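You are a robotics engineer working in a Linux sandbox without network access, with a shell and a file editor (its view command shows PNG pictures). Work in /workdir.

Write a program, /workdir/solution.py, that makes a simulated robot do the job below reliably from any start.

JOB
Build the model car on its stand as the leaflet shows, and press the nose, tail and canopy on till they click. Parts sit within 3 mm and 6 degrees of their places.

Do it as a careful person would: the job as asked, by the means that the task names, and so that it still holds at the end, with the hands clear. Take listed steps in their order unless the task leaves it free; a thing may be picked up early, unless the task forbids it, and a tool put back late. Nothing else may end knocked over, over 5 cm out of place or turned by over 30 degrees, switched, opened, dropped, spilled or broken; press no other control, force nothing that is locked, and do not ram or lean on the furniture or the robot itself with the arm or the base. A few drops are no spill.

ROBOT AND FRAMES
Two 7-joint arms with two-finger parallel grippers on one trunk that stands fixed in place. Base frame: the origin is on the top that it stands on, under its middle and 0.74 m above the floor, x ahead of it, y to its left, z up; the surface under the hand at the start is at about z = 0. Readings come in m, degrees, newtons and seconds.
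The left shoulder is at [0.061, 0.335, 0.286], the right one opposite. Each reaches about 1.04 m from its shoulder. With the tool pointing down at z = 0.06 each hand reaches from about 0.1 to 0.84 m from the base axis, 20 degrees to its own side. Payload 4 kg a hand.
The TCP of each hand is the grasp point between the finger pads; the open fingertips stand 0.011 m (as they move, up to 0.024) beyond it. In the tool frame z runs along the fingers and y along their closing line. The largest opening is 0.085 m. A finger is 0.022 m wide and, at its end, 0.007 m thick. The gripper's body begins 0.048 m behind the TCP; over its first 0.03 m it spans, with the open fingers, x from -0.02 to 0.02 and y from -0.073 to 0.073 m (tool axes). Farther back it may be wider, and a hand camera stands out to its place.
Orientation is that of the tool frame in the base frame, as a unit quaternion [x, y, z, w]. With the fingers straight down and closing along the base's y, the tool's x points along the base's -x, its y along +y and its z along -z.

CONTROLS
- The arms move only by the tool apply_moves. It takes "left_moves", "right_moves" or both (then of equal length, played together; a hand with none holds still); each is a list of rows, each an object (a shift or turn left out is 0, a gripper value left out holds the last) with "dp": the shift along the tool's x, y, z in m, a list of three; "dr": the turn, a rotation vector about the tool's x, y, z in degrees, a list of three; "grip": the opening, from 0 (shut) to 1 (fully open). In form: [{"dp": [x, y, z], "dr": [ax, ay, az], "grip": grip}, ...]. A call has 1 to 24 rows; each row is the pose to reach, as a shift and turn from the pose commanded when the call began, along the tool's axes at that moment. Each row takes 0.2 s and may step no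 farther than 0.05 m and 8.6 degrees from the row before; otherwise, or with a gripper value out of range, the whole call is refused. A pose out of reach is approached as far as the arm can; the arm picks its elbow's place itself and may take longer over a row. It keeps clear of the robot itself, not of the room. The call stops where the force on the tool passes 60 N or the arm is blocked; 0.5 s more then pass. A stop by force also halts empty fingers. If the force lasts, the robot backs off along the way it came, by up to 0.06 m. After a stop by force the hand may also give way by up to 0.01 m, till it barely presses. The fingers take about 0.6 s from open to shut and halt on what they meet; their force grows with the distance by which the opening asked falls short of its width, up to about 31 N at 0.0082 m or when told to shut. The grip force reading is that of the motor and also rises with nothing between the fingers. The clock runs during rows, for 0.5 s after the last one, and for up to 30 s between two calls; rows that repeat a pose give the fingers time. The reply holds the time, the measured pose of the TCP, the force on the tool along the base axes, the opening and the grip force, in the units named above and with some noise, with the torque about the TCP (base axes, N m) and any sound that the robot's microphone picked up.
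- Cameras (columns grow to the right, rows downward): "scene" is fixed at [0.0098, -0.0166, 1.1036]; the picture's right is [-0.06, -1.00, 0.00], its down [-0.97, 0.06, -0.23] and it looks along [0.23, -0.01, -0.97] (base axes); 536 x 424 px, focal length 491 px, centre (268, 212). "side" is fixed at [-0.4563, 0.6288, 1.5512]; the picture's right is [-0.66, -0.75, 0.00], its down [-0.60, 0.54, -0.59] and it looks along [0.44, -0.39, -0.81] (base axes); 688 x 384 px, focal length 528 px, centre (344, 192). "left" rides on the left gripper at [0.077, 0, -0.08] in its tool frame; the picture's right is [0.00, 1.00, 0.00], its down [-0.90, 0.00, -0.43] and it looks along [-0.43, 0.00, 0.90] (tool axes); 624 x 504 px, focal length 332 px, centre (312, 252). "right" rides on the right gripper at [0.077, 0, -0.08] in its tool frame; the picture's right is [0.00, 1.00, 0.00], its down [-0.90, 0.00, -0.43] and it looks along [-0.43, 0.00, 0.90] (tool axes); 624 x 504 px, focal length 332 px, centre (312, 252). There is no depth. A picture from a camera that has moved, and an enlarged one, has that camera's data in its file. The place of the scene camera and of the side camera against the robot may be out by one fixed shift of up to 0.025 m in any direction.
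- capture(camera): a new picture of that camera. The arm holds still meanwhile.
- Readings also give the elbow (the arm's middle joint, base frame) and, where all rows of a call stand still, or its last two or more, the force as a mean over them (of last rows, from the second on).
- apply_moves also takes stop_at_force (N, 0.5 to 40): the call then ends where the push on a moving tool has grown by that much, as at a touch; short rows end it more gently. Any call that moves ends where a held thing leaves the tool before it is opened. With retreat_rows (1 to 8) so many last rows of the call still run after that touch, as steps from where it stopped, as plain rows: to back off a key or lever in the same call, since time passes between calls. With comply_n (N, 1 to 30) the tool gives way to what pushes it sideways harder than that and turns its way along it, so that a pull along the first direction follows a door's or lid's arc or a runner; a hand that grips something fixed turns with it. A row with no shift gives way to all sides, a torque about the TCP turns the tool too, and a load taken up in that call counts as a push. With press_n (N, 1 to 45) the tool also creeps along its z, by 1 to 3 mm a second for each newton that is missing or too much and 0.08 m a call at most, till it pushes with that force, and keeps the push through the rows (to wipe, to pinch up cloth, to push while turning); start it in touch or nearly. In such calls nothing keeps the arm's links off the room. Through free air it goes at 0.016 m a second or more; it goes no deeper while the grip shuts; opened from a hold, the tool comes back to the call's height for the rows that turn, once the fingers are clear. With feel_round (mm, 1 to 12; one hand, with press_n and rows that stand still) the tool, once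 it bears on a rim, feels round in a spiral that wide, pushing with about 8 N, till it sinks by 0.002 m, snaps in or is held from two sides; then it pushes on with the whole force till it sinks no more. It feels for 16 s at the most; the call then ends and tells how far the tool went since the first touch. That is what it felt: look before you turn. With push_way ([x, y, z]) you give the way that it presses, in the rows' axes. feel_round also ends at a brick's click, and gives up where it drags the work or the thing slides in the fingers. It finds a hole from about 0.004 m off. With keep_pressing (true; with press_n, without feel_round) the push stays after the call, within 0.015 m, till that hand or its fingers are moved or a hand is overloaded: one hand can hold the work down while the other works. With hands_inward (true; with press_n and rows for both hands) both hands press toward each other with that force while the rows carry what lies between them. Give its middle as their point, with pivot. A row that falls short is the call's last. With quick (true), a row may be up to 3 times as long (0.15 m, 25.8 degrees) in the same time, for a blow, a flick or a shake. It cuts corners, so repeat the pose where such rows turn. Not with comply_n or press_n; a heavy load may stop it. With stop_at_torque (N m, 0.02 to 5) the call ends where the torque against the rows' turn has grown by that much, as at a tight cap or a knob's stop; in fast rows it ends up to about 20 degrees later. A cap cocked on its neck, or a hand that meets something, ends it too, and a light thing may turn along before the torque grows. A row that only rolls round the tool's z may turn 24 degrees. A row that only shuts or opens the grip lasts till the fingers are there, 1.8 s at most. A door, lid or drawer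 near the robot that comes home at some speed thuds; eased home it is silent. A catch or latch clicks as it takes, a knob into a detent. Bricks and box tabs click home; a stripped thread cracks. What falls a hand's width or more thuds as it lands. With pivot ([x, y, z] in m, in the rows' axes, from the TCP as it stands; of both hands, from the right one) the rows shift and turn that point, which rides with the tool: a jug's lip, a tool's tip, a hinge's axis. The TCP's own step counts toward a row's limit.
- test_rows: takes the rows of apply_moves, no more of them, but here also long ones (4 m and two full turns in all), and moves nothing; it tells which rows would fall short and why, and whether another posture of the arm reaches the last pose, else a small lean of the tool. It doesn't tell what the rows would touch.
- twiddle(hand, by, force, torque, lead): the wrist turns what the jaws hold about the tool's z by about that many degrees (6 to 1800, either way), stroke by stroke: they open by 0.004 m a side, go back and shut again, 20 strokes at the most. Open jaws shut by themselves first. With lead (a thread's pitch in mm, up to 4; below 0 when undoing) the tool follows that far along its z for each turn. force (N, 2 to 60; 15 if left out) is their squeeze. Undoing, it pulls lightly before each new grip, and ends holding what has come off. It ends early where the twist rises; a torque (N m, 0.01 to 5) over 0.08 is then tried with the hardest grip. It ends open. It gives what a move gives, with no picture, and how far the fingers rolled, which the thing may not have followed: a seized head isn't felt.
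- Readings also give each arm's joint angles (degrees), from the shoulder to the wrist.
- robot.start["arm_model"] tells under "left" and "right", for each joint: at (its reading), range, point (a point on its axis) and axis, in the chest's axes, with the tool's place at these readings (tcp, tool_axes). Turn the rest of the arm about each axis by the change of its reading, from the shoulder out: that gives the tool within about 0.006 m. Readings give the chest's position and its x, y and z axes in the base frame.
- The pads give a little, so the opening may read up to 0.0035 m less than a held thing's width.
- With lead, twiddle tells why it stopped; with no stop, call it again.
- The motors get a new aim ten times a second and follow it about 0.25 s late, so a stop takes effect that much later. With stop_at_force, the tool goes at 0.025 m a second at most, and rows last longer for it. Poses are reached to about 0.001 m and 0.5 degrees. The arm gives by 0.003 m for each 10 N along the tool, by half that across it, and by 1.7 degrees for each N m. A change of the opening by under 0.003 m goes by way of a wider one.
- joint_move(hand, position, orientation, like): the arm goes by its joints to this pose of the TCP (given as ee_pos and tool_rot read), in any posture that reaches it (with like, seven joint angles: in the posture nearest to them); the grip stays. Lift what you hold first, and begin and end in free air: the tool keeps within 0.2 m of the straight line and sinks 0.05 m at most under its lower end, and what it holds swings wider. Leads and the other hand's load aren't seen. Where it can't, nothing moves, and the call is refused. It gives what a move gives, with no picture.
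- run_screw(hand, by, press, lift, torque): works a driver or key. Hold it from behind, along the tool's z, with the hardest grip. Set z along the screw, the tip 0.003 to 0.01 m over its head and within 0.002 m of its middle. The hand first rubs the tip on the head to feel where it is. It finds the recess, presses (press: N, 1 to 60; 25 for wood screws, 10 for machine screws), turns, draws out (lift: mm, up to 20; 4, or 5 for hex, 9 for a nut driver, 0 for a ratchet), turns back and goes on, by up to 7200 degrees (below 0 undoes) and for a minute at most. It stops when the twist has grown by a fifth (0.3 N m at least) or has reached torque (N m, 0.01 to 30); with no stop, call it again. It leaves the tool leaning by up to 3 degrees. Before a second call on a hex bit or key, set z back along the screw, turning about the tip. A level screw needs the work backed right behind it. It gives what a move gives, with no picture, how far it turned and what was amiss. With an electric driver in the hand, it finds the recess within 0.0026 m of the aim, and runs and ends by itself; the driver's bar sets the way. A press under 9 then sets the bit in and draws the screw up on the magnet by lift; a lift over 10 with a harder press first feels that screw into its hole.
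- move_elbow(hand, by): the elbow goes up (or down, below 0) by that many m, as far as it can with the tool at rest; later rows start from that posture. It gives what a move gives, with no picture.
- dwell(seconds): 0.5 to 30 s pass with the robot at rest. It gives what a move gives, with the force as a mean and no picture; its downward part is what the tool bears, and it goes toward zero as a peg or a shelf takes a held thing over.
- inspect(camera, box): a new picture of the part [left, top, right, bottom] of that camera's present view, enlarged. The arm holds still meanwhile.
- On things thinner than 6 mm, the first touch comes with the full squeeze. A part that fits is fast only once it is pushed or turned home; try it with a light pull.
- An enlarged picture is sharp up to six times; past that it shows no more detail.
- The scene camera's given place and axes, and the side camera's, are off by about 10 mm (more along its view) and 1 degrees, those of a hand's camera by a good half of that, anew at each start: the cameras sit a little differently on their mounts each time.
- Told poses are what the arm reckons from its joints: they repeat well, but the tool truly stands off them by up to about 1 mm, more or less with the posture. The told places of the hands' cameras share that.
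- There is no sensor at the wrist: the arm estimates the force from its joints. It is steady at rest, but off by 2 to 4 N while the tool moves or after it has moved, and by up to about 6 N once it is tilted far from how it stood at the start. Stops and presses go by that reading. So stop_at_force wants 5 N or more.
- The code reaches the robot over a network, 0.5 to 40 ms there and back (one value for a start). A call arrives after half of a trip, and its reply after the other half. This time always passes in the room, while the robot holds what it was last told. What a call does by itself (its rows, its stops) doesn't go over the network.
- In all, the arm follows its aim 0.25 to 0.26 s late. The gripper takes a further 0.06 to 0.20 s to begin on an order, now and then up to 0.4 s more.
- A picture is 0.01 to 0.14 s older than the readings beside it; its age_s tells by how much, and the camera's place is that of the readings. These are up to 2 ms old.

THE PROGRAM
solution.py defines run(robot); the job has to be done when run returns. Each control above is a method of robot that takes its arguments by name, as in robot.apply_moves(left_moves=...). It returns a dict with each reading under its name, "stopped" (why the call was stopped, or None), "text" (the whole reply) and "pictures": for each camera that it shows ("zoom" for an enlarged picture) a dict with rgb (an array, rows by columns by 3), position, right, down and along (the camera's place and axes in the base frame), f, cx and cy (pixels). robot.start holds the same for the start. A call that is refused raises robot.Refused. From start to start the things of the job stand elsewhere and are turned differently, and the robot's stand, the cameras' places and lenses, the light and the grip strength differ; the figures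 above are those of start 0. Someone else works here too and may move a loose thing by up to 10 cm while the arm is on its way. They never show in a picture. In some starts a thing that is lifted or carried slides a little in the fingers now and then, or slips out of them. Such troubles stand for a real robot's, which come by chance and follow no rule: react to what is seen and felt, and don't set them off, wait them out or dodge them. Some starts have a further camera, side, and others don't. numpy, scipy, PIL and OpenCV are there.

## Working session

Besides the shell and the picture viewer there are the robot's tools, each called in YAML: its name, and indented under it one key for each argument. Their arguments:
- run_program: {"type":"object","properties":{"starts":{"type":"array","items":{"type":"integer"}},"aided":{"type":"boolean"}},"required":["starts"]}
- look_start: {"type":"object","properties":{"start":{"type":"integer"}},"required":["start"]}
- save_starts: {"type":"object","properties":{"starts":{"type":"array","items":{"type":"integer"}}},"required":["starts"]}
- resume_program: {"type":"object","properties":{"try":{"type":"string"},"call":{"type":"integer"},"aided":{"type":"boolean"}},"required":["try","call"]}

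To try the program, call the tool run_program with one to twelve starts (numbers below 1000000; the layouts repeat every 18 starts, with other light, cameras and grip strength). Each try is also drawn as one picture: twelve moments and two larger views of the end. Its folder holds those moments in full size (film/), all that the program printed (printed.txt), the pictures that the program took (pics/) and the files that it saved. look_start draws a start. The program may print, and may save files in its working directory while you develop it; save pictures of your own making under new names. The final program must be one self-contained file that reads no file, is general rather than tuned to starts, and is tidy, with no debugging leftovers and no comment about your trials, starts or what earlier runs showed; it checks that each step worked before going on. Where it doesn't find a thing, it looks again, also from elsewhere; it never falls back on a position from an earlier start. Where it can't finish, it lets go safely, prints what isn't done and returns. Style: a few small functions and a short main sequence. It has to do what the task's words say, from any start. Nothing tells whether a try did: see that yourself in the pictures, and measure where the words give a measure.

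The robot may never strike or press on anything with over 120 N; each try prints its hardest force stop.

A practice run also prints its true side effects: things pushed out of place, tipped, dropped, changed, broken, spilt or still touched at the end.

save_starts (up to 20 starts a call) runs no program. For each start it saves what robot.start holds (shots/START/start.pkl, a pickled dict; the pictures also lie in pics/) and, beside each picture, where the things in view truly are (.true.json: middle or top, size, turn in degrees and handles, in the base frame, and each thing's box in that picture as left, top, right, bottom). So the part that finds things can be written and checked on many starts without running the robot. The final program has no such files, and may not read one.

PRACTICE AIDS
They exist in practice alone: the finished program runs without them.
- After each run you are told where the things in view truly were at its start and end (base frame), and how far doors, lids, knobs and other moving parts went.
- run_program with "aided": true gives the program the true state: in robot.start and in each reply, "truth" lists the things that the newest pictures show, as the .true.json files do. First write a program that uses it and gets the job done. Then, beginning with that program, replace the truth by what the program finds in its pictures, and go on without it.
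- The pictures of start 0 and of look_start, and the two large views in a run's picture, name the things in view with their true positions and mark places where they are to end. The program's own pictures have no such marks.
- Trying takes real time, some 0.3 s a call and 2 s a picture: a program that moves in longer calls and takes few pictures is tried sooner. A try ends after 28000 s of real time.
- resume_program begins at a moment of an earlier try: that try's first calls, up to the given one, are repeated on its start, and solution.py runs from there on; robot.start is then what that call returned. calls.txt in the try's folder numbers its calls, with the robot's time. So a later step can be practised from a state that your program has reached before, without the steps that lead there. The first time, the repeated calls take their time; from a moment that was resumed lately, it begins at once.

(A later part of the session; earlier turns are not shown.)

```bash
cd /workdir; mkdir -p v; python3 -c "
import cv2, numpy as np
for g in range(3):
    ims=[]
    for s in range(g*6,g*6+6):
        im=cv2.imread(f'shots/{s}/pics/000_scene.png'); print(im.shape)
        im=cv2.resize(im[40:340],None,fx=1.7,fy=1.7,interpolation=cv2.INTER_CUBIC)
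        cv2.putText(im,str(s),(5,25),0,1,(0,255,255),2)
        ims.append(im)
    cv2.imwrite(f'v/scenes{g}.png',np.vstack([np.hstack(ims[i:i+2]) for i in (0,2,4)]))
"
python3 -c "
import json
for s in range(18):
    print('START',s)
    for t in json.load(open(f'/workdir/shots/{s}/pics/000_scene.true.json'))['things']:
        print('  ',t['name'],t['centre'],t.get('size'),t.get('yaw'),t.get('tilt'),t.get('foot_top_z'), [k for k in t if k not in ('name','centre','size','yaw','tilt','foot_top_z','box','corners','top_z','own_corners','lies_open','neck')] or '')
"
```

```text
(424, 536, 3)
(424, 536, 3)
(424, 536, 3)
(424, 536, 3)
(424, 536, 3)
(424, 536, 3)
(424, 536, 3)
(424, 536, 3)
(424, 536, 3)
(424, 536, 3)
(424, 536, 3)
(424, 536, 3)
(424, 536, 3)
(424, 536, 3)
(424, 536, 3)
(424, 536, 3)
(424, 536, 3)
(424, 536, 3)
START 0
   wheel set [0.213, 0.174, 0.024] [0.035, 0.091, 0.035] 70.0 9 [0.0, 0.048] 
   model seat [0.414, -0.031, 0.027] [0.033, 0.018, 0.03] -96.0 0 [0.012, 0.042] 
   side panel [0.457, -0.156, 0.03] [0.099, 0.016, 0.035] -144.0 0 [0.012, 0.047] 
   wheel set [0.319, 0.339, 0.018] [0.035, 0.091, 0.035] 87.0 0 [0.0, 0.035] 
   model seat [0.167, -0.194, 0.009] [0.033, 0.018, 0.03] 66.0 90 [0.0, 0.018] 
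   side panel [0.148, -0.065, 0.018] [0.099, 0.016, 0.035] -115.0 180 [0.0, 0.035] 
   battery block [0.456, 0.071, 0.017] [0.048, 0.036, 0.01] 100.0 0 [0.012, 0.022] 
   cabin floor [0.381, 0.094, 0.02] [0.086, 0.054, 0.015] -87.0 0 [0.012, 0.027] 
   dashboard [0.143, 0.008, 0.01] [0.018, 0.048, 0.02] 99.0 0 [0.0, 0.02] 
   rear wing [0.383, -0.425, 0.021] [0.024, 0.084, 0.018] 111.0 0 [0.012, 0.03] 
   car nose [0.208, -0.319, 0.03] [0.058, 0.092, 0.035] 84.0 0 [0.012, 0.047] 
   car tail [0.434, -0.526, 0.027] [0.058, 0.092, 0.041] 94.0 13 [0.0, 0.053] 
   canopy [0.207, -0.424, 0.027] [0.099, 0.059, 0.03] -101.0 0 [0.012, 0.042] 
   car leaflet [0.624, -0.053, 0.133] [0.42, 0.193, 0.265] -92.0 0 [0.0, 0.265] 
   orange t-shirt [0.615, -0.452, 0.044] None None None None 
   green t-shirt [0.626, 0.279, 0.046] None None None None 
START 1
   wheel set [0.425, 0.311, 0.029] [0.035, 0.091, 0.035] -90.0 4 [0.011, 0.048] 
   model seat [0.414, 0.232, 0.027] [0.033, 0.018, 0.03] -123.0 0 [0.012, 0.042] 
   side panel [0.362, -0.195, 0.03] [0.099, 0.016, 0.035] 0.0 0 [0.012, 0.047] 
   wheel set [0.288, 0.47, 0.018] [0.035, 0.091, 0.035] 62.0 20 [-0.005, 0.04] 
   model seat [0.377, 0.387, 0.015] [0.033, 0.018, 0.03] 167.0 0 [0.0, 0.03] 
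   side panel [0.436, -0.025, 0.03] [0.099, 0.016, 0.035] 163.0 0 [0.012, 0.047] 
   battery block [0.451, 0.373, 0.012] [0.048, 0.036, 0.01] 57.0 15 [0.0, 0.025] 
   cabin floor [0.431, 0.122, 0.02] [0.086, 0.054, 0.015] -170.0 0 [0.012, 0.027] 
   dashboard [0.327, 0.202, 0.022] [0.018, 0.048, 0.02] 14.0 0 [0.012, 0.032] 
   rear wing [0.41, -0.348, 0.021] [0.024, 0.084, 0.018] -170.0 0 [0.012, 0.03] 
   car nose [0.176, -0.135, 0.026] [0.058, 0.092, 0.035] 19.0 19 [0.0, 0.052] 
   car tail [0.182, -0.281, 0.029] [0.058, 0.092, 0.041] 178.0 19 [0.0, 0.058] 
   canopy [0.214, -0.419, 0.025] [0.099, 0.059, 0.03] 84.0 12 [0.0, 0.051] 
   chassis stand [0.305, -0.045, 0.04] [0.25, 0.124, 0.056] -90.0 0 [0.012, 0.068] 
   coupe board [0.345, -0.045, 0.008] [0.8, 0.3, 0.016] -90.0 0 [0.0, 0.016] 
   car leaflet [0.634, -0.008, 0.133] [0.42, 0.193, 0.265] -90.0 0 [0.0, 0.265] 
START 2
   wheel set [0.428, 0.521, 0.024] [0.035, 0.091, 0.035] -165.0 9 [0.0, 0.048] 
   model seat [0.478, 0.384, 0.027] [0.033, 0.018, 0.03] 168.0 0 [0.012, 0.042] 
   side panel [0.472, 0.156, 0.03] [0.099, 0.016, 0.035] 76.0 0 [0.012, 0.047] 
   wheel set [0.301, 0.402, 0.03] [0.035, 0.091, 0.035] 6.0 0 [0.012, 0.047] 
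   model seat [0.166, 0.288, 0.014] [0.033, 0.018, 0.03] 13.0 81 [-0.005, 0.033] 
   side panel [0.167, 0.001, 0.018] [0.099, 0.016, 0.035] 106.0 0 [0.0, 0.035] 
   battery block [0.327, 0.549, 0.005] [0.048, 0.036, 0.01] 128.0 0 [0.0, 0.01] 
   cabin floor [0.153, 0.404, 0.008] [0.086, 0.054, 0.015] 103.0 0 [0.0, 0.015] 
   dashboard [0.164, 0.183, 0.01] [0.018, 0.048, 0.02] -93.0 0 [0.0, 0.02] 
   rear wing [0.332, -0.21, 0.021] [0.024, 0.084, 0.018] -160.0 0 [0.012, 0.03] 
   car nose [0.227, -0.123, 0.03] [0.058, 0.092, 0.035] 178.0 0 [0.012, 0.047] 
   car tail [0.454, -0.151, 0.033] [0.058, 0.092, 0.041] 39.0 0 [0.012, 0.054] 
   canopy [0.208, -0.236, 0.027] [0.099, 0.059, 0.03] 162.0 0 [0.012, 0.042] 
   car leaflet [0.627, 0.113, 0.133] [0.42, 0.193, 0.265] -89.0 0 [0.0, 0.265] 
   chassis stand [0.305, 0.105, 0.04] [0.25, 0.124, 0.056] -90.0 0 [0.012, 0.068] 
   coupe board [0.345, 0.105, 0.008] [0.8, 0.3, 0.016] -90.0 0 [0.0, 0.016] 
START 3
   wheel set [0.152, 0.374, 0.018] [0.035, 0.091, 0.035] 165.0 0 [0.0, 0.035] 
   model seat [0.139, 0.275, 0.015] [0.033, 0.018, 0.03] 1.0 0 [0.0, 0.03] 
   side panel [0.154, -0.052, 0.018] [0.099, 0.016, 0.035] -53.0 0 [0.0, 0.035] 
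   wheel set [0.344, 0.341, 0.03] [0.035, 0.091, 0.035] -167.0 0 [0.012, 0.047] 
   model seat [0.147, 0.034, 0.015] [0.033, 0.018, 0.03] -76.0 0 [0.0, 0.03] 
   side panel [0.466, 0.121, 0.03] [0.099, 0.016, 0.035] -94.0 0 [0.012, 0.047] 
   battery block [0.359, 0.175, 0.017] [0.048, 0.036, 0.01] -180.0 0 [0.012, 0.022] 
   cabin floor [0.259, 0.353, 0.02] [0.086, 0.054, 0.015] 103.0 0 [0.012, 0.027] 
   dashboard [0.134, 0.198, 0.01] [0.018, 0.048, 0.02] -164.0 0 [0.0, 0.02] 
   rear wing [0.453, -0.327, 0.021] [0.024, 0.084, 0.018] -80.0 0 [0.012, 0.03] 
   car nose [0.368, -0.42, 0.026] [0.058, 0.092, 0.035] 138.0 9 [0.0, 0.051] 
   car tail [0.346, -0.212, 0.033] [0.058, 0.092, 0.041] 167.0 0 [0.012, 0.054] 
   canopy [0.21, -0.279, 0.027] [0.099, 0.059, 0.03] -24.0 0 [0.012, 0.042] 
   car leaflet [0.619, -0.019, 0.133] [0.42, 0.193, 0.265] -91.0 0 [0.0, 0.265] 
   coupe board [0.345, 0.005, 0.008] [0.8, 0.3, 0.016] -90.0 0 [0.0, 0.016] 
   chassis stand [0.305, 0.005, 0.04] [0.25, 0.124, 0.056] -90.0 0 [0.012, 0.068] 
START 4
   wheel set [0.419, 0.253, 0.018] [0.035, 0.091, 0.035] -38.0 0 [0.0, 0.035] 
   model seat [0.4, 0.006, 0.027] [0.033, 0.018, 0.03] 109.0 0 [0.012, 0.042] 
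   side panel [0.322, -0.01, 0.03] [0.099, 0.016, 0.035] -19.0 0 [0.012, 0.047] 
   wheel set [0.205, -0.098, 0.03] [0.035, 0.091, 0.035] -177.0 10 [0.009, 0.05] 
   model seat [0.32, 0.119, 0.027] [0.033, 0.018, 0.03] 146.0 0 [0.012, 0.042] 
   side panel [0.162, -0.406, 0.024] [0.099, 0.016, 0.035] 45.0 10 [0.0, 0.048] 
   battery block [0.116, -0.098, 0.005] [0.048, 0.036, 0.01] -49.0 0 [0.0, 0.01] 
   cabin floor [0.26, 0.214, 0.018] [0.086, 0.054, 0.015] 109.0 12 [0.0, 0.035] 
   dashboard [0.341, 0.2, 0.022] [0.018, 0.048, 0.02] 171.0 0 [0.012, 0.032] 
   rear wing [0.444, -0.252, 0.021] [0.024, 0.084, 0.018] 103.0 0 [0.012, 0.03] 
   car nose [0.443, -0.578, 0.03] [0.058, 0.092, 0.035] -174.0 0 [0.012, 0.047] 
   car tail [0.389, -0.454, 0.033] [0.058, 0.092, 0.041] -90.0 0 [0.012, 0.054] 
   canopy [0.28, -0.403, 0.027] [0.099, 0.059, 0.03] -120.0 0 [0.012, 0.042] 
   orange t-shirt [0.615, -0.552, 0.044] None None None None 
   car leaflet [0.629, -0.202, 0.133] [0.42, 0.193, 0.265] -91.0 0 [0.0, 0.265] 
   chassis stand [0.305, -0.195, 0.04] [0.25, 0.124, 0.056] -90.0 0 [0.012, 0.068] 
START 5
   wheel set [0.463, 0.328, 0.024] [0.035, 0.091, 0.035] -154.0 9 [0.0, 0.048] 
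   model seat [0.202, 0.119, 0.027] [0.033, 0.018, 0.03] 16.0 0 [0.012, 0.042] 
   side panel [0.285, 0.101, 0.03] [0.099, 0.016, 0.035] 67.0 0 [0.012, 0.047] 
   wheel set [0.397, 0.208, 0.03] [0.035, 0.091, 0.035] 89.0 0 [0.012, 0.047] 
   model seat [0.372, 0.339, 0.009] [0.033, 0.018, 0.03] -7.0 90 [0.0, 0.018] 
   side panel [0.428, -0.158, 0.03] [0.099, 0.016, 0.035] -129.0 0 [0.012, 0.047] 
   battery block [0.463, 0.124, 0.017] [0.048, 0.036, 0.01] 38.0 0 [0.012, 0.022] 
   cabin floor [0.204, 0.196, 0.02] [0.086, 0.054, 0.015] -7.0 0 [0.012, 0.027] 
   dashboard [0.163, 0.008, 0.01] [0.018, 0.048, 0.02] -160.0 0 [0.0, 0.02] 
   rear wing [0.417, -0.285, 0.021] [0.024, 0.084, 0.018] 75.0 0 [0.012, 0.03] 
   car nose [0.389, -0.394, 0.03] [0.058, 0.092, 0.035] -159.0 0 [0.012, 0.047] 
   car tail [0.314, -0.515, 0.029] [0.058, 0.092, 0.041] -176.0 11 [0.0, 0.059] 
   canopy [0.151, -0.124, 0.015] [0.099, 0.059, 0.03] 106.0 0 [0.0, 0.03] 
   car leaflet [0.62, -0.095, 0.133] [0.42, 0.193, 0.265] -90.0 0 [0.0, 0.265] 
   green t-shirt [0.626, 0.279, 0.046] None None None None 
   chassis stand [0.305, -0.095, 0.04] [0.25, 0.124, 0.056] -90.0 0 [0.012, 0.068] 
START 6
   wheel set [0.393, 0.418, 0.024] [0.035, 0.091, 0.035] 61.0 9 [0.0, 0.048] 
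   model seat [0.393, -0.028, 0.027] [0.033, 0.018, 0.03] 81.0 0 [0.012, 0.042] 
   side panel [0.439, 0.139, 0.03] [0.099, 0.016, 0.035] 159.0 0 [0.012, 0.047] 
   wheel set [0.179, 0.218, 0.024] [0.035, 0.091, 0.035] 55.0 9 [0.0, 0.048] 
   model seat [0.208, -0.123, 0.027] [0.033, 0.018, 0.03] 30.0 0 [0.012, 0.042] 
   side panel [0.493, -0.051, 0.03] [0.099, 0.016, 0.035] -80.0 0 [0.012, 0.047] 
   battery block [0.313, 0.426, 0.011] [0.048, 0.036, 0.01] 90.0 16 [0.0, 0.023] 
   cabin floor [0.146, 0.06, 0.014] [0.086, 0.054, 0.015] -140.0 7 [0.0, 0.027] 
   dashboard [0.437, 0.192, 0.022] [0.018, 0.048, 0.02] -94.0 0 [0.012, 0.032] 
   rear wing [0.467, -0.201, 0.021] [0.024, 0.084, 0.018] -106.0 0 [0.012, 0.03] 
   car nose [0.144, -0.217, 0.018] [0.058, 0.092, 0.035] -87.0 0 [0.0, 0.035] 
   car tail [0.319, -0.213, 0.033] [0.058, 0.092, 0.041] -42.0 0 [0.012, 0.054] 
   canopy [0.396, -0.43, 0.021] [0.099, 0.059, 0.03] -8.0 13 [0.0, 0.042] 
   green t-shirt [0.626, 0.379, 0.046] None None None None 
   car leaflet [0.62, 0.005, 0.133] [0.42, 0.193, 0.265] -90.0 0 [0.0, 0.265] 
   chassis stand [0.305, 0.005, 0.04] [0.25, 0.124, 0.056] -90.0 0 [0.012, 0.068] 
START 7
   wheel set [0.48, 0.398, 0.024] [0.035, 0.091, 0.035] -12.0 9 [0.0, 0.048] 
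   model seat [0.359, 0.219, 0.027] [0.033, 0.018, 0.03] 111.0 0 [0.012, 0.042] 
   side panel [0.474, 0.075, 0.03] [0.099, 0.016, 0.035] -115.0 0 [0.012, 0.047] 
   wheel set [0.331, 0.305, 0.03] [0.035, 0.091, 0.035] -96.0 0 [0.012, 0.047] 
   model seat [0.409, 0.339, 0.027] [0.033, 0.018, 0.03] 153.0 0 [0.012, 0.042] 
   side panel [0.434, 0.249, 0.03] [0.099, 0.016, 0.035] -109.0 0 [0.012, 0.047] 
   battery block [0.177, 0.061, 0.012] [0.048, 0.036, 0.01] -49.0 15 [0.0, 0.025] 
   cabin floor [0.293, 0.438, 0.015] [0.086, 0.054, 0.015] 136.0 9 [0.0, 0.03] 
   dashboard [0.134, 0.231, 0.01] [0.018, 0.048, 0.02] 172.0 0 [0.0, 0.02] 
   rear wing [0.359, -0.322, 0.021] [0.024, 0.084, 0.018] 58.0 0 [0.012, 0.03] 
   car nose [0.375, -0.231, 0.03] [0.058, 0.092, 0.035] -104.0 0 [0.012, 0.047] 
   car tail [0.181, -0.09, 0.029] [0.058, 0.092, 0.041] -169.0 19 [0.0, 0.058] 
   canopy [0.177, -0.295, 0.024] [0.099, 0.059, 0.03] 24.0 10 [0.0, 0.048] 
   car leaflet [0.634, 0.018, 0.133] [0.42, 0.193, 0.265] -90.0 0 [0.0, 0.265] 
   chassis stand [0.305, 0.005, 0.04] [0.25, 0.124, 0.056] -90.0 0 [0.012, 0.068] 
   coupe board [0.345, 0.005, 0.008] [0.8, 0.3, 0.016] -90.0 0 [0.0, 0.016] 
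START 8
   wheel set [0.408, 0.342, 0.03] [0.035, 0.091, 0.035] 77.0 0 [0.012, 0.047] 
   model seat [0.35, -0.105, 0.027] [0.033, 0.018, 0.03] -108.0 0 [0.012, 0.042] 
   side panel [0.384, 0.076, 0.03] [0.099, 0.016, 0.035] -31.0 0 [0.012, 0.047] 
   wheel set [0.091, 0.2, 0.018] [0.035, 0.091, 0.035] 125.0 0 [0.0, 0.035] 
   model seat [0.416, -0.061, 0.027] [0.033, 0.018, 0.03] 145.0 0 [0.012, 0.042] 
   side panel [0.105, 0.024, 0.018] [0.099, 0.016, 0.035] -80.0 0 [0.0, 0.035] 
   battery block [0.383, 0.202, 0.017] [0.048, 0.036, 0.01] 66.0 0 [0.012, 0.022] 
   cabin floor [0.261, 0.239, 0.02] [0.086, 0.054, 0.015] -23.0 0 [0.012, 0.027] 
   dashboard [0.276, 0.366, 0.018] [0.018, 0.048, 0.02] -173.0 22 [0.0, 0.037] 
   rear wing [0.387, -0.342, 0.021] [0.024, 0.084, 0.018] -175.0 0 [0.012, 0.03] 
   car nose [0.279, -0.23, 0.03] [0.058, 0.092, 0.035] -1.0 0 [0.012, 0.047] 
   car tail [0.37, -0.255, 0.033] [0.058, 0.092, 0.041] -90.0 0 [0.012, 0.054] 
   canopy [0.286, -0.449, 0.026] [0.099, 0.059, 0.03] 153.0 14 [0.0, 0.053] 
   car leaflet [0.563, -0.037, 0.133] [0.42, 0.193, 0.265] -89.0 0 [0.0, 0.265] 
   orange t-shirt [0.565, -0.402, 0.044] None None None None 
   green t-shirt [0.576, 0.329, 0.046] None None None None 
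START 9
   wheel set [0.48, 0.376, 0.024] [0.035, 0.091, 0.035] -13.0 9 [0.0, 0.048] 
   model seat [0.398, -0.087, 0.027] [0.033, 0.018, 0.03] 34.0 0 [0.012, 0.042] 
   side panel [0.264, 0.304, 0.03] [0.099, 0.016, 0.035] 85.0 0 [0.012, 0.047] 
   wheel set [0.144, 0.228, 0.018] [0.035, 0.091, 0.035] -120.0 0 [0.0, 0.035] 
   model seat [0.159, 0.149, 0.015] [0.033, 0.018, 0.03] 58.0 0 [0.0, 0.03] 
   side panel [0.466, -0.022, 0.03] [0.099, 0.016, 0.035] 88.0 0 [0.012, 0.047] 
   battery block [0.328, 0.377, 0.011] [0.048, 0.036, 0.01] 93.0 16 [0.0, 0.023] 
   cabin floor [0.181, 0.348, 0.017] [0.086, 0.054, 0.015] -24.0 11 [0.0, 0.034] 
   dashboard [0.181, 0.071, 0.018] [0.018, 0.048, 0.02] 110.0 19 [0.0, 0.035] 
   rear wing [0.146, -0.248, 0.009] [0.024, 0.084, 0.018] 152.0 0 [0.0, 0.018] 
   car nose [0.422, -0.343, 0.03] [0.058, 0.092, 0.035] 73.0 0 [0.012, 0.047] 
   car tail [0.409, -0.235, 0.033] [0.058, 0.092, 0.041] -168.0 0 [0.012, 0.054] 
   canopy [0.339, -0.47, 0.023] [0.099, 0.059, 0.03] 156.0 10 [0.0, 0.045] 
   car leaflet [0.622, -0.056, 0.133] [0.42, 0.193, 0.265] -92.0 0 [0.0, 0.265] 
   green t-shirt [0.626, 0.329, 0.046] None None None None 
   chassis stand [0.305, -0.045, 0.04] [0.25, 0.124, 0.056] -90.0 0 [0.012, 0.068] 
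START 10
   wheel set [0.388, 0.454, 0.018] [0.035, 0.091, 0.035] 103.0 0 [0.0, 0.035] 
   model seat [0.466, 0.432, 0.009] [0.033, 0.018, 0.03] -172.0 90 [0.0, 0.018] 
   side panel [0.169, 0.054, 0.025] [0.099, 0.016, 0.035] 159.0 9 [0.0, 0.051] 
   wheel set [0.212, 0.4, 0.024] [0.035, 0.091, 0.035] 92.0 9 [0.0, 0.048] 
   model seat [0.164, -0.051, 0.014] [0.033, 0.018, 0.03] 27.0 81 [-0.005, 0.033] 
   side panel [0.488, -0.094, 0.03] [0.099, 0.016, 0.035] -79.0 0 [0.012, 0.047] 
   battery block [0.085, 0.122, 0.005] [0.048, 0.036, 0.01] -172.0 0 [0.0, 0.01] 
   cabin floor [0.269, 0.243, 0.02] [0.086, 0.054, 0.015] 20.0 0 [0.012, 0.027] 
   dashboard [0.415, 0.242, 0.022] [0.018, 0.048, 0.02] -43.0 0 [0.012, 0.032] 
   rear wing [0.384, -0.384, 0.016] [0.024, 0.084, 0.018] 6.0 16 [-0.004, 0.036] 
   car nose [0.207, -0.201, 0.03] [0.058, 0.092, 0.035] 144.0 0 [0.012, 0.047] 
   car tail [0.422, -0.148, 0.033] [0.058, 0.092, 0.041] -173.0 0 [0.012, 0.054] 
   canopy [0.208, -0.394, 0.024] [0.099, 0.059, 0.03] 30.0 10 [0.0, 0.048] 
   car leaflet [0.619, 0.017, 0.133] [0.42, 0.193, 0.265] -90.0 0 [0.0, 0.265] 
   green t-shirt [0.626, 0.379, 0.046] None None None None 
   coupe board [0.345, 0.005, 0.008] [0.8, 0.3, 0.016] -90.0 0 [0.0, 0.016] 
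START 11
   wheel set [0.452, 0.183, 0.03] [0.035, 0.091, 0.035] 68.0 0 [0.012, 0.047] 
   model seat [0.214, 0.433, 0.009] [0.033, 0.018, 0.03] -172.0 90 [0.0, 0.018] 
   side panel [0.219, 0.175, 0.03] [0.099, 0.016, 0.035] -176.0 0 [0.012, 0.047] 
   wheel set [0.44, 0.258, 0.03] [0.035, 0.091, 0.035] 95.0 0 [0.012, 0.047] 
   model seat [0.21, -0.025, 0.027] [0.033, 0.018, 0.03] 148.0 0 [0.012, 0.042] 
   side panel [0.432, -0.103, 0.03] [0.099, 0.016, 0.035] -30.0 0 [0.012, 0.047] 
   battery block [0.339, 0.317, 0.017] [0.048, 0.036, 0.01] 117.0 0 [0.012, 0.022] 
   cabin floor [0.38, 0.456, 0.008] [0.086, 0.054, 0.015] 96.0 0 [0.0, 0.015] 
   dashboard [0.201, 0.357, 0.022] [0.018, 0.048, 0.02] -34.0 0 [0.012, 0.032] 
   rear wing [0.464, -0.33, 0.021] [0.024, 0.084, 0.018] -113.0 0 [0.012, 0.03] 
   car nose [0.16, -0.177, 0.025] [0.058, 0.092, 0.035] -49.0 8 [0.0, 0.05] 
   car tail [0.344, -0.328, 0.033] [0.058, 0.092, 0.041] 75.0 0 [0.012, 0.054] 
   canopy [0.187, -0.345, 0.025] [0.099, 0.059, 0.03] -80.0 17 [0.0, 0.05] 
   car leaflet [0.62, 0.005, 0.133] [0.42, 0.193, 0.265] -90.0 0 [0.0, 0.265] 
   chassis stand [0.305, 0.005, 0.04] [0.25, 0.124, 0.056] -90.0 0 [0.012, 0.068] 
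   coupe board [0.345, 0.005, 0.008] [0.8, 0.3, 0.016] -90.0 0 [0.0, 0.016] 
START 12
   wheel set [0.438, 0.449, 0.018] [0.035, 0.091, 0.035] -93.0 0 [0.0, 0.035] 
   model seat [0.447, 0.134, 0.027] [0.033, 0.018, 0.03] 168.0 0 [0.012, 0.042] 
   side panel [0.161, 0.187, 0.008] [0.099, 0.016, 0.035] -80.0 90 [0.0, 0.016] 
   wheel set [0.449, 0.045, 0.03] [0.035, 0.091, 0.035] -59.0 0 [0.012, 0.047] 
   model seat [0.447, 0.191, 0.027] [0.033, 0.018, 0.03] -125.0 0 [0.012, 0.042] 
   side panel [0.424, -0.388, 0.03] [0.099, 0.016, 0.035] -118.0 0 [0.012, 0.047] 
   battery block [0.267, 0.205, 0.017] [0.048, 0.036, 0.01] -94.0 0 [0.012, 0.022] 
   cabin floor [0.27, 0.391, 0.02] [0.086, 0.054, 0.015] 113.0 0 [0.012, 0.027] 
   dashboard [0.18, 0.391, 0.018] [0.018, 0.048, 0.02] -110.0 18 [0.0, 0.035] 
   rear wing [0.436, -0.289, 0.021] [0.024, 0.084, 0.018] -73.0 0 [0.012, 0.03] 
   car nose [0.142, -0.006, 0.018] [0.058, 0.092, 0.035] -1.0 0 [0.0, 0.035] 
   car tail [0.214, -0.194, 0.033] [0.058, 0.092, 0.041] 163.0 0 [0.012, 0.054] 
   canopy [0.414, -0.177, 0.027] [0.099, 0.059, 0.03] -16.0 0 [0.012, 0.042] 
   car leaflet [0.621, -0.014, 0.133] [0.42, 0.193, 0.265] -90.0 0 [0.0, 0.265] 
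   coupe board [0.345, 0.005, 0.008] [0.8, 0.3, 0.016] -90.0 0 [0.0, 0.016] 
   chassis stand [0.305, 0.005, 0.04] [0.25, 0.124, 0.056] -90.0 0 [0.012, 0.068] 
START 13
   wheel set [0.456, 0.204, 0.03] [0.035, 0.091, 0.035] 94.0 0 [0.012, 0.047] 
   model seat [0.156, 0.283, 0.015] [0.033, 0.018, 0.03] -78.0 0 [0.0, 0.03] 
   side panel [0.456, 0.125, 0.03] [0.099, 0.016, 0.035] -21.0 0 [0.012, 0.047] 
   wheel set [0.139, 0.11, 0.018] [0.035, 0.091, 0.035] 45.0 0 [0.0, 0.035] 
   model seat [0.472, -0.062, 0.027] [0.033, 0.018, 0.03] -66.0 0 [0.012, 0.042] 
   side panel [0.207, -0.398, 0.03] [0.099, 0.016, 0.035] -86.0 0 [0.012, 0.047] 
   battery block [0.205, -0.005, 0.017] [0.048, 0.036, 0.01] 77.0 0 [0.012, 0.022] 
   cabin floor [0.245, 0.154, 0.02] [0.086, 0.054, 0.015] -107.0 0 [0.012, 0.027] 
   dashboard [0.42, 0.32, 0.017] [0.018, 0.048, 0.02] -168.0 19 [0.0, 0.035] 
   rear wing [0.426, -0.542, 0.009] [0.024, 0.084, 0.018] -93.0 180 [0.0, 0.018] 
   car nose [0.146, -0.19, 0.018] [0.058, 0.092, 0.035] 64.0 0 [0.0, 0.035] 
   car tail [0.331, -0.298, 0.033] [0.058, 0.092, 0.041] -161.0 0 [0.012, 0.054] 
   canopy [0.446, -0.31, 0.027] [0.099, 0.059, 0.03] -66.0 0 [0.012, 0.042] 
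   car leaflet [0.624, -0.074, 0.133] [0.42, 0.193, 0.265] -91.0 0 [0.0, 0.265] 
   orange t-shirt [0.615, -0.452, 0.044] None None None None 
   green t-shirt [0.626, 0.279, 0.046] None None None None 
START 14
   wheel set [0.39, 0.375, 0.024] [0.035, 0.091, 0.035] -6.0 13 [-0.003, 0.05] 
   model seat [0.465, 0.208, 0.027] [0.033, 0.018, 0.03] 16.0 0 [0.012, 0.042] 
   side panel [0.458, 0.051, 0.03] [0.099, 0.016, 0.035] 8.0 0 [0.012, 0.047] 
   wheel set [0.151, 0.325, 0.018] [0.035, 0.091, 0.035] 155.0 48 [-0.007, 0.042] 
   model seat [0.285, 0.295, 0.027] [0.033, 0.018, 0.03] 62.0 0 [0.012, 0.042] 
   side panel [0.436, -0.027, 0.03] [0.099, 0.016, 0.035] -12.0 0 [0.012, 0.047] 
   battery block [0.456, 0.403, 0.017] [0.048, 0.036, 0.01] -9.0 0 [0.012, 0.022] 
   cabin floor [0.289, 0.416, 0.017] [0.086, 0.054, 0.015] 55.0 12 [0.0, 0.035] 
   dashboard [0.237, 0.187, 0.022] [0.018, 0.048, 0.02] -177.0 0 [0.012, 0.032] 
   rear wing [0.401, -0.347, 0.021] [0.024, 0.084, 0.018] -166.0 0 [0.012, 0.03] 
   car nose [0.145, -0.021, 0.018] [0.058, 0.092, 0.035] 49.0 0 [0.0, 0.035] 
   car tail [0.437, -0.107, 0.033] [0.058, 0.092, 0.041] -98.0 0 [0.012, 0.054] 
   canopy [0.293, -0.297, 0.027] [0.099, 0.059, 0.03] -19.0 0 [0.012, 0.042] 
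   chassis stand [0.305, 0.005, 0.04] [0.25, 0.124, 0.056] -90.0 0 [0.012, 0.068] 
   coupe board [0.345, 0.005, 0.008] [0.8, 0.3, 0.016] -90.0 0 [0.0, 0.016] 
   green t-shirt [0.626, 0.379, 0.046] None None None None 
START 15
   wheel set [0.398, 0.422, 0.024] [0.035, 0.091, 0.035] -168.0 28 [-0.006, 0.054] 
   model seat [0.208, -0.143, 0.027] [0.033, 0.018, 0.03] -140.0 0 [0.012, 0.042] 
   side panel [0.449, 0.191, 0.03] [0.099, 0.016, 0.035] 110.0 0 [0.012, 0.047] 
   wheel set [0.135, 0.253, 0.018] [0.035, 0.091, 0.035] 94.0 0 [0.0, 0.035] 
   model seat [0.388, 0.167, 0.027] [0.033, 0.018, 0.03] -90.0 0 [0.012, 0.042] 
   side panel [0.476, -0.029, 0.03] [0.099, 0.016, 0.035] -117.0 0 [0.012, 0.047] 
   battery block [0.198, 0.188, 0.017] [0.048, 0.036, 0.01] 88.0 0 [0.012, 0.022] 
   cabin floor [0.32, 0.325, 0.02] [0.086, 0.054, 0.015] -90.0 0 [0.012, 0.027] 
   dashboard [0.252, 0.375, 0.022] [0.018, 0.048, 0.02] 15.0 0 [0.012, 0.032] 
   rear wing [0.491, -0.389, 0.016] [0.024, 0.084, 0.018] 180.0 16 [-0.004, 0.036] 
   car nose [0.162, -0.034, 0.024] [0.058, 0.092, 0.035] -129.0 14 [0.0, 0.048] 
   car tail [0.457, -0.263, 0.033] [0.058, 0.092, 0.041] 48.0 0 [0.012, 0.054] 
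   canopy [0.263, -0.253, 0.027] [0.099, 0.059, 0.03] 88.0 0 [0.012, 0.042] 
   car leaflet [0.627, 0.019, 0.133] [0.42, 0.193, 0.265] -90.0 0 [0.0, 0.265] 
   chassis stand [0.305, 0.005, 0.04] [0.25, 0.124, 0.056] -90.0 0 [0.012, 0.068] 
   coupe board [0.345, 0.005, 0.008] [0.8, 0.3, 0.016] -90.0 0 [0.0, 0.016] 
START 16
   wheel set [0.453, 0.294, 0.029] [0.035, 0.091, 0.035] 36.0 9 [0.009, 0.049] 
   model seat [0.419, -0.068, 0.027] [0.033, 0.018, 0.03] 81.0 0 [0.012, 0.042] 
   side panel [0.475, 0.077, 0.03] [0.099, 0.016, 0.035] -81.0 0 [0.012, 0.047] 
   wheel set [0.333, 0.278, 0.03] [0.035, 0.091, 0.035] 16.0 10 [0.009, 0.05] 
   model seat [0.169, 0.334, 0.015] [0.033, 0.018, 0.03] 28.0 0 [0.0, 0.03] 
   side panel [0.404, -0.176, 0.03] [0.099, 0.016, 0.035] 168.0 0 [0.012, 0.047] 
   battery block [0.482, 0.195, 0.017] [0.048, 0.036, 0.01] 117.0 0 [0.012, 0.022] 
   cabin floor [0.31, 0.396, 0.02] [0.086, 0.054, 0.015] 119.0 0 [0.012, 0.027] 
   dashboard [0.155, 0.237, 0.01] [0.018, 0.048, 0.02] 73.0 0 [0.0, 0.02] 
   rear wing [0.464, -0.407, 0.016] [0.024, 0.084, 0.018] 131.0 16 [-0.004, 0.036] 
   car nose [0.24, -0.188, 0.03] [0.058, 0.092, 0.035] 32.0 0 [0.012, 0.047] 
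   car tail [0.462, -0.308, 0.033] [0.058, 0.092, 0.041] -79.0 0 [0.012, 0.054] 
   canopy [0.223, -0.315, 0.027] [0.099, 0.059, 0.03] -13.0 0 [0.012, 0.042] 
   orange t-shirt [0.615, -0.352, 0.044] None None None None 
   green t-shirt [0.626, 0.379, 0.046] None None None None 
   car leaflet [0.628, 0.015, 0.133] [0.42, 0.193, 0.265] -89.0 0 [0.0, 0.265] 
START 17
   wheel set [0.45, 0.255, 0.03] [0.035, 0.091, 0.035] -90.0 0 [0.012, 0.047] 
   model seat [0.457, -0.095, 0.027] [0.033, 0.018, 0.03] 55.0 0 [0.012, 0.042] 
   side panel [0.152, 0.081, 0.008] [0.099, 0.016, 0.035] 80.0 90 [0.0, 0.016] 
   wheel set [0.354, 0.297, 0.024] [0.035, 0.091, 0.035] 7.0 9 [0.0, 0.048] 
   model seat [0.17, 0.169, 0.009] [0.033, 0.018, 0.03] 67.0 90 [0.0, 0.018] 
   side panel [0.29, -0.247, 0.03] [0.099, 0.016, 0.035] 179.0 0 [0.012, 0.047] 
   battery block [0.414, -0.03, 0.017] [0.048, 0.036, 0.01] -99.0 0 [0.012, 0.022] 
   cabin floor [0.252, 0.3, 0.02] [0.086, 0.054, 0.015] -17.0 0 [0.012, 0.027] 
   dashboard [0.146, -0.062, 0.01] [0.018, 0.048, 0.02] 88.0 0 [0.0, 0.02] 
   rear wing [0.434, -0.523, 0.009] [0.024, 0.084, 0.018] 38.0 0 [0.0, 0.018] 
   car nose [0.168, -0.374, 0.025] [0.058, 0.092, 0.035] 72.0 9 [0.0, 0.051] 
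   car tail [0.372, -0.395, 0.033] [0.058, 0.092, 0.041] 75.0 0 [0.012, 0.054] 
   canopy [0.206, -0.475, 0.026] [0.099, 0.059, 0.03] 14.0 12 [0.0, 0.052] 
   orange t-shirt [0.615, -0.452, 0.044] None None None None 
   car leaflet [0.628, -0.073, 0.133] [0.42, 0.193, 0.265] -91.0 0 [0.0, 0.265] 
   coupe board [0.345, -0.095, 0.008] [0.8, 0.3, 0.016] -90.0 0 [0.0, 0.016] 
```

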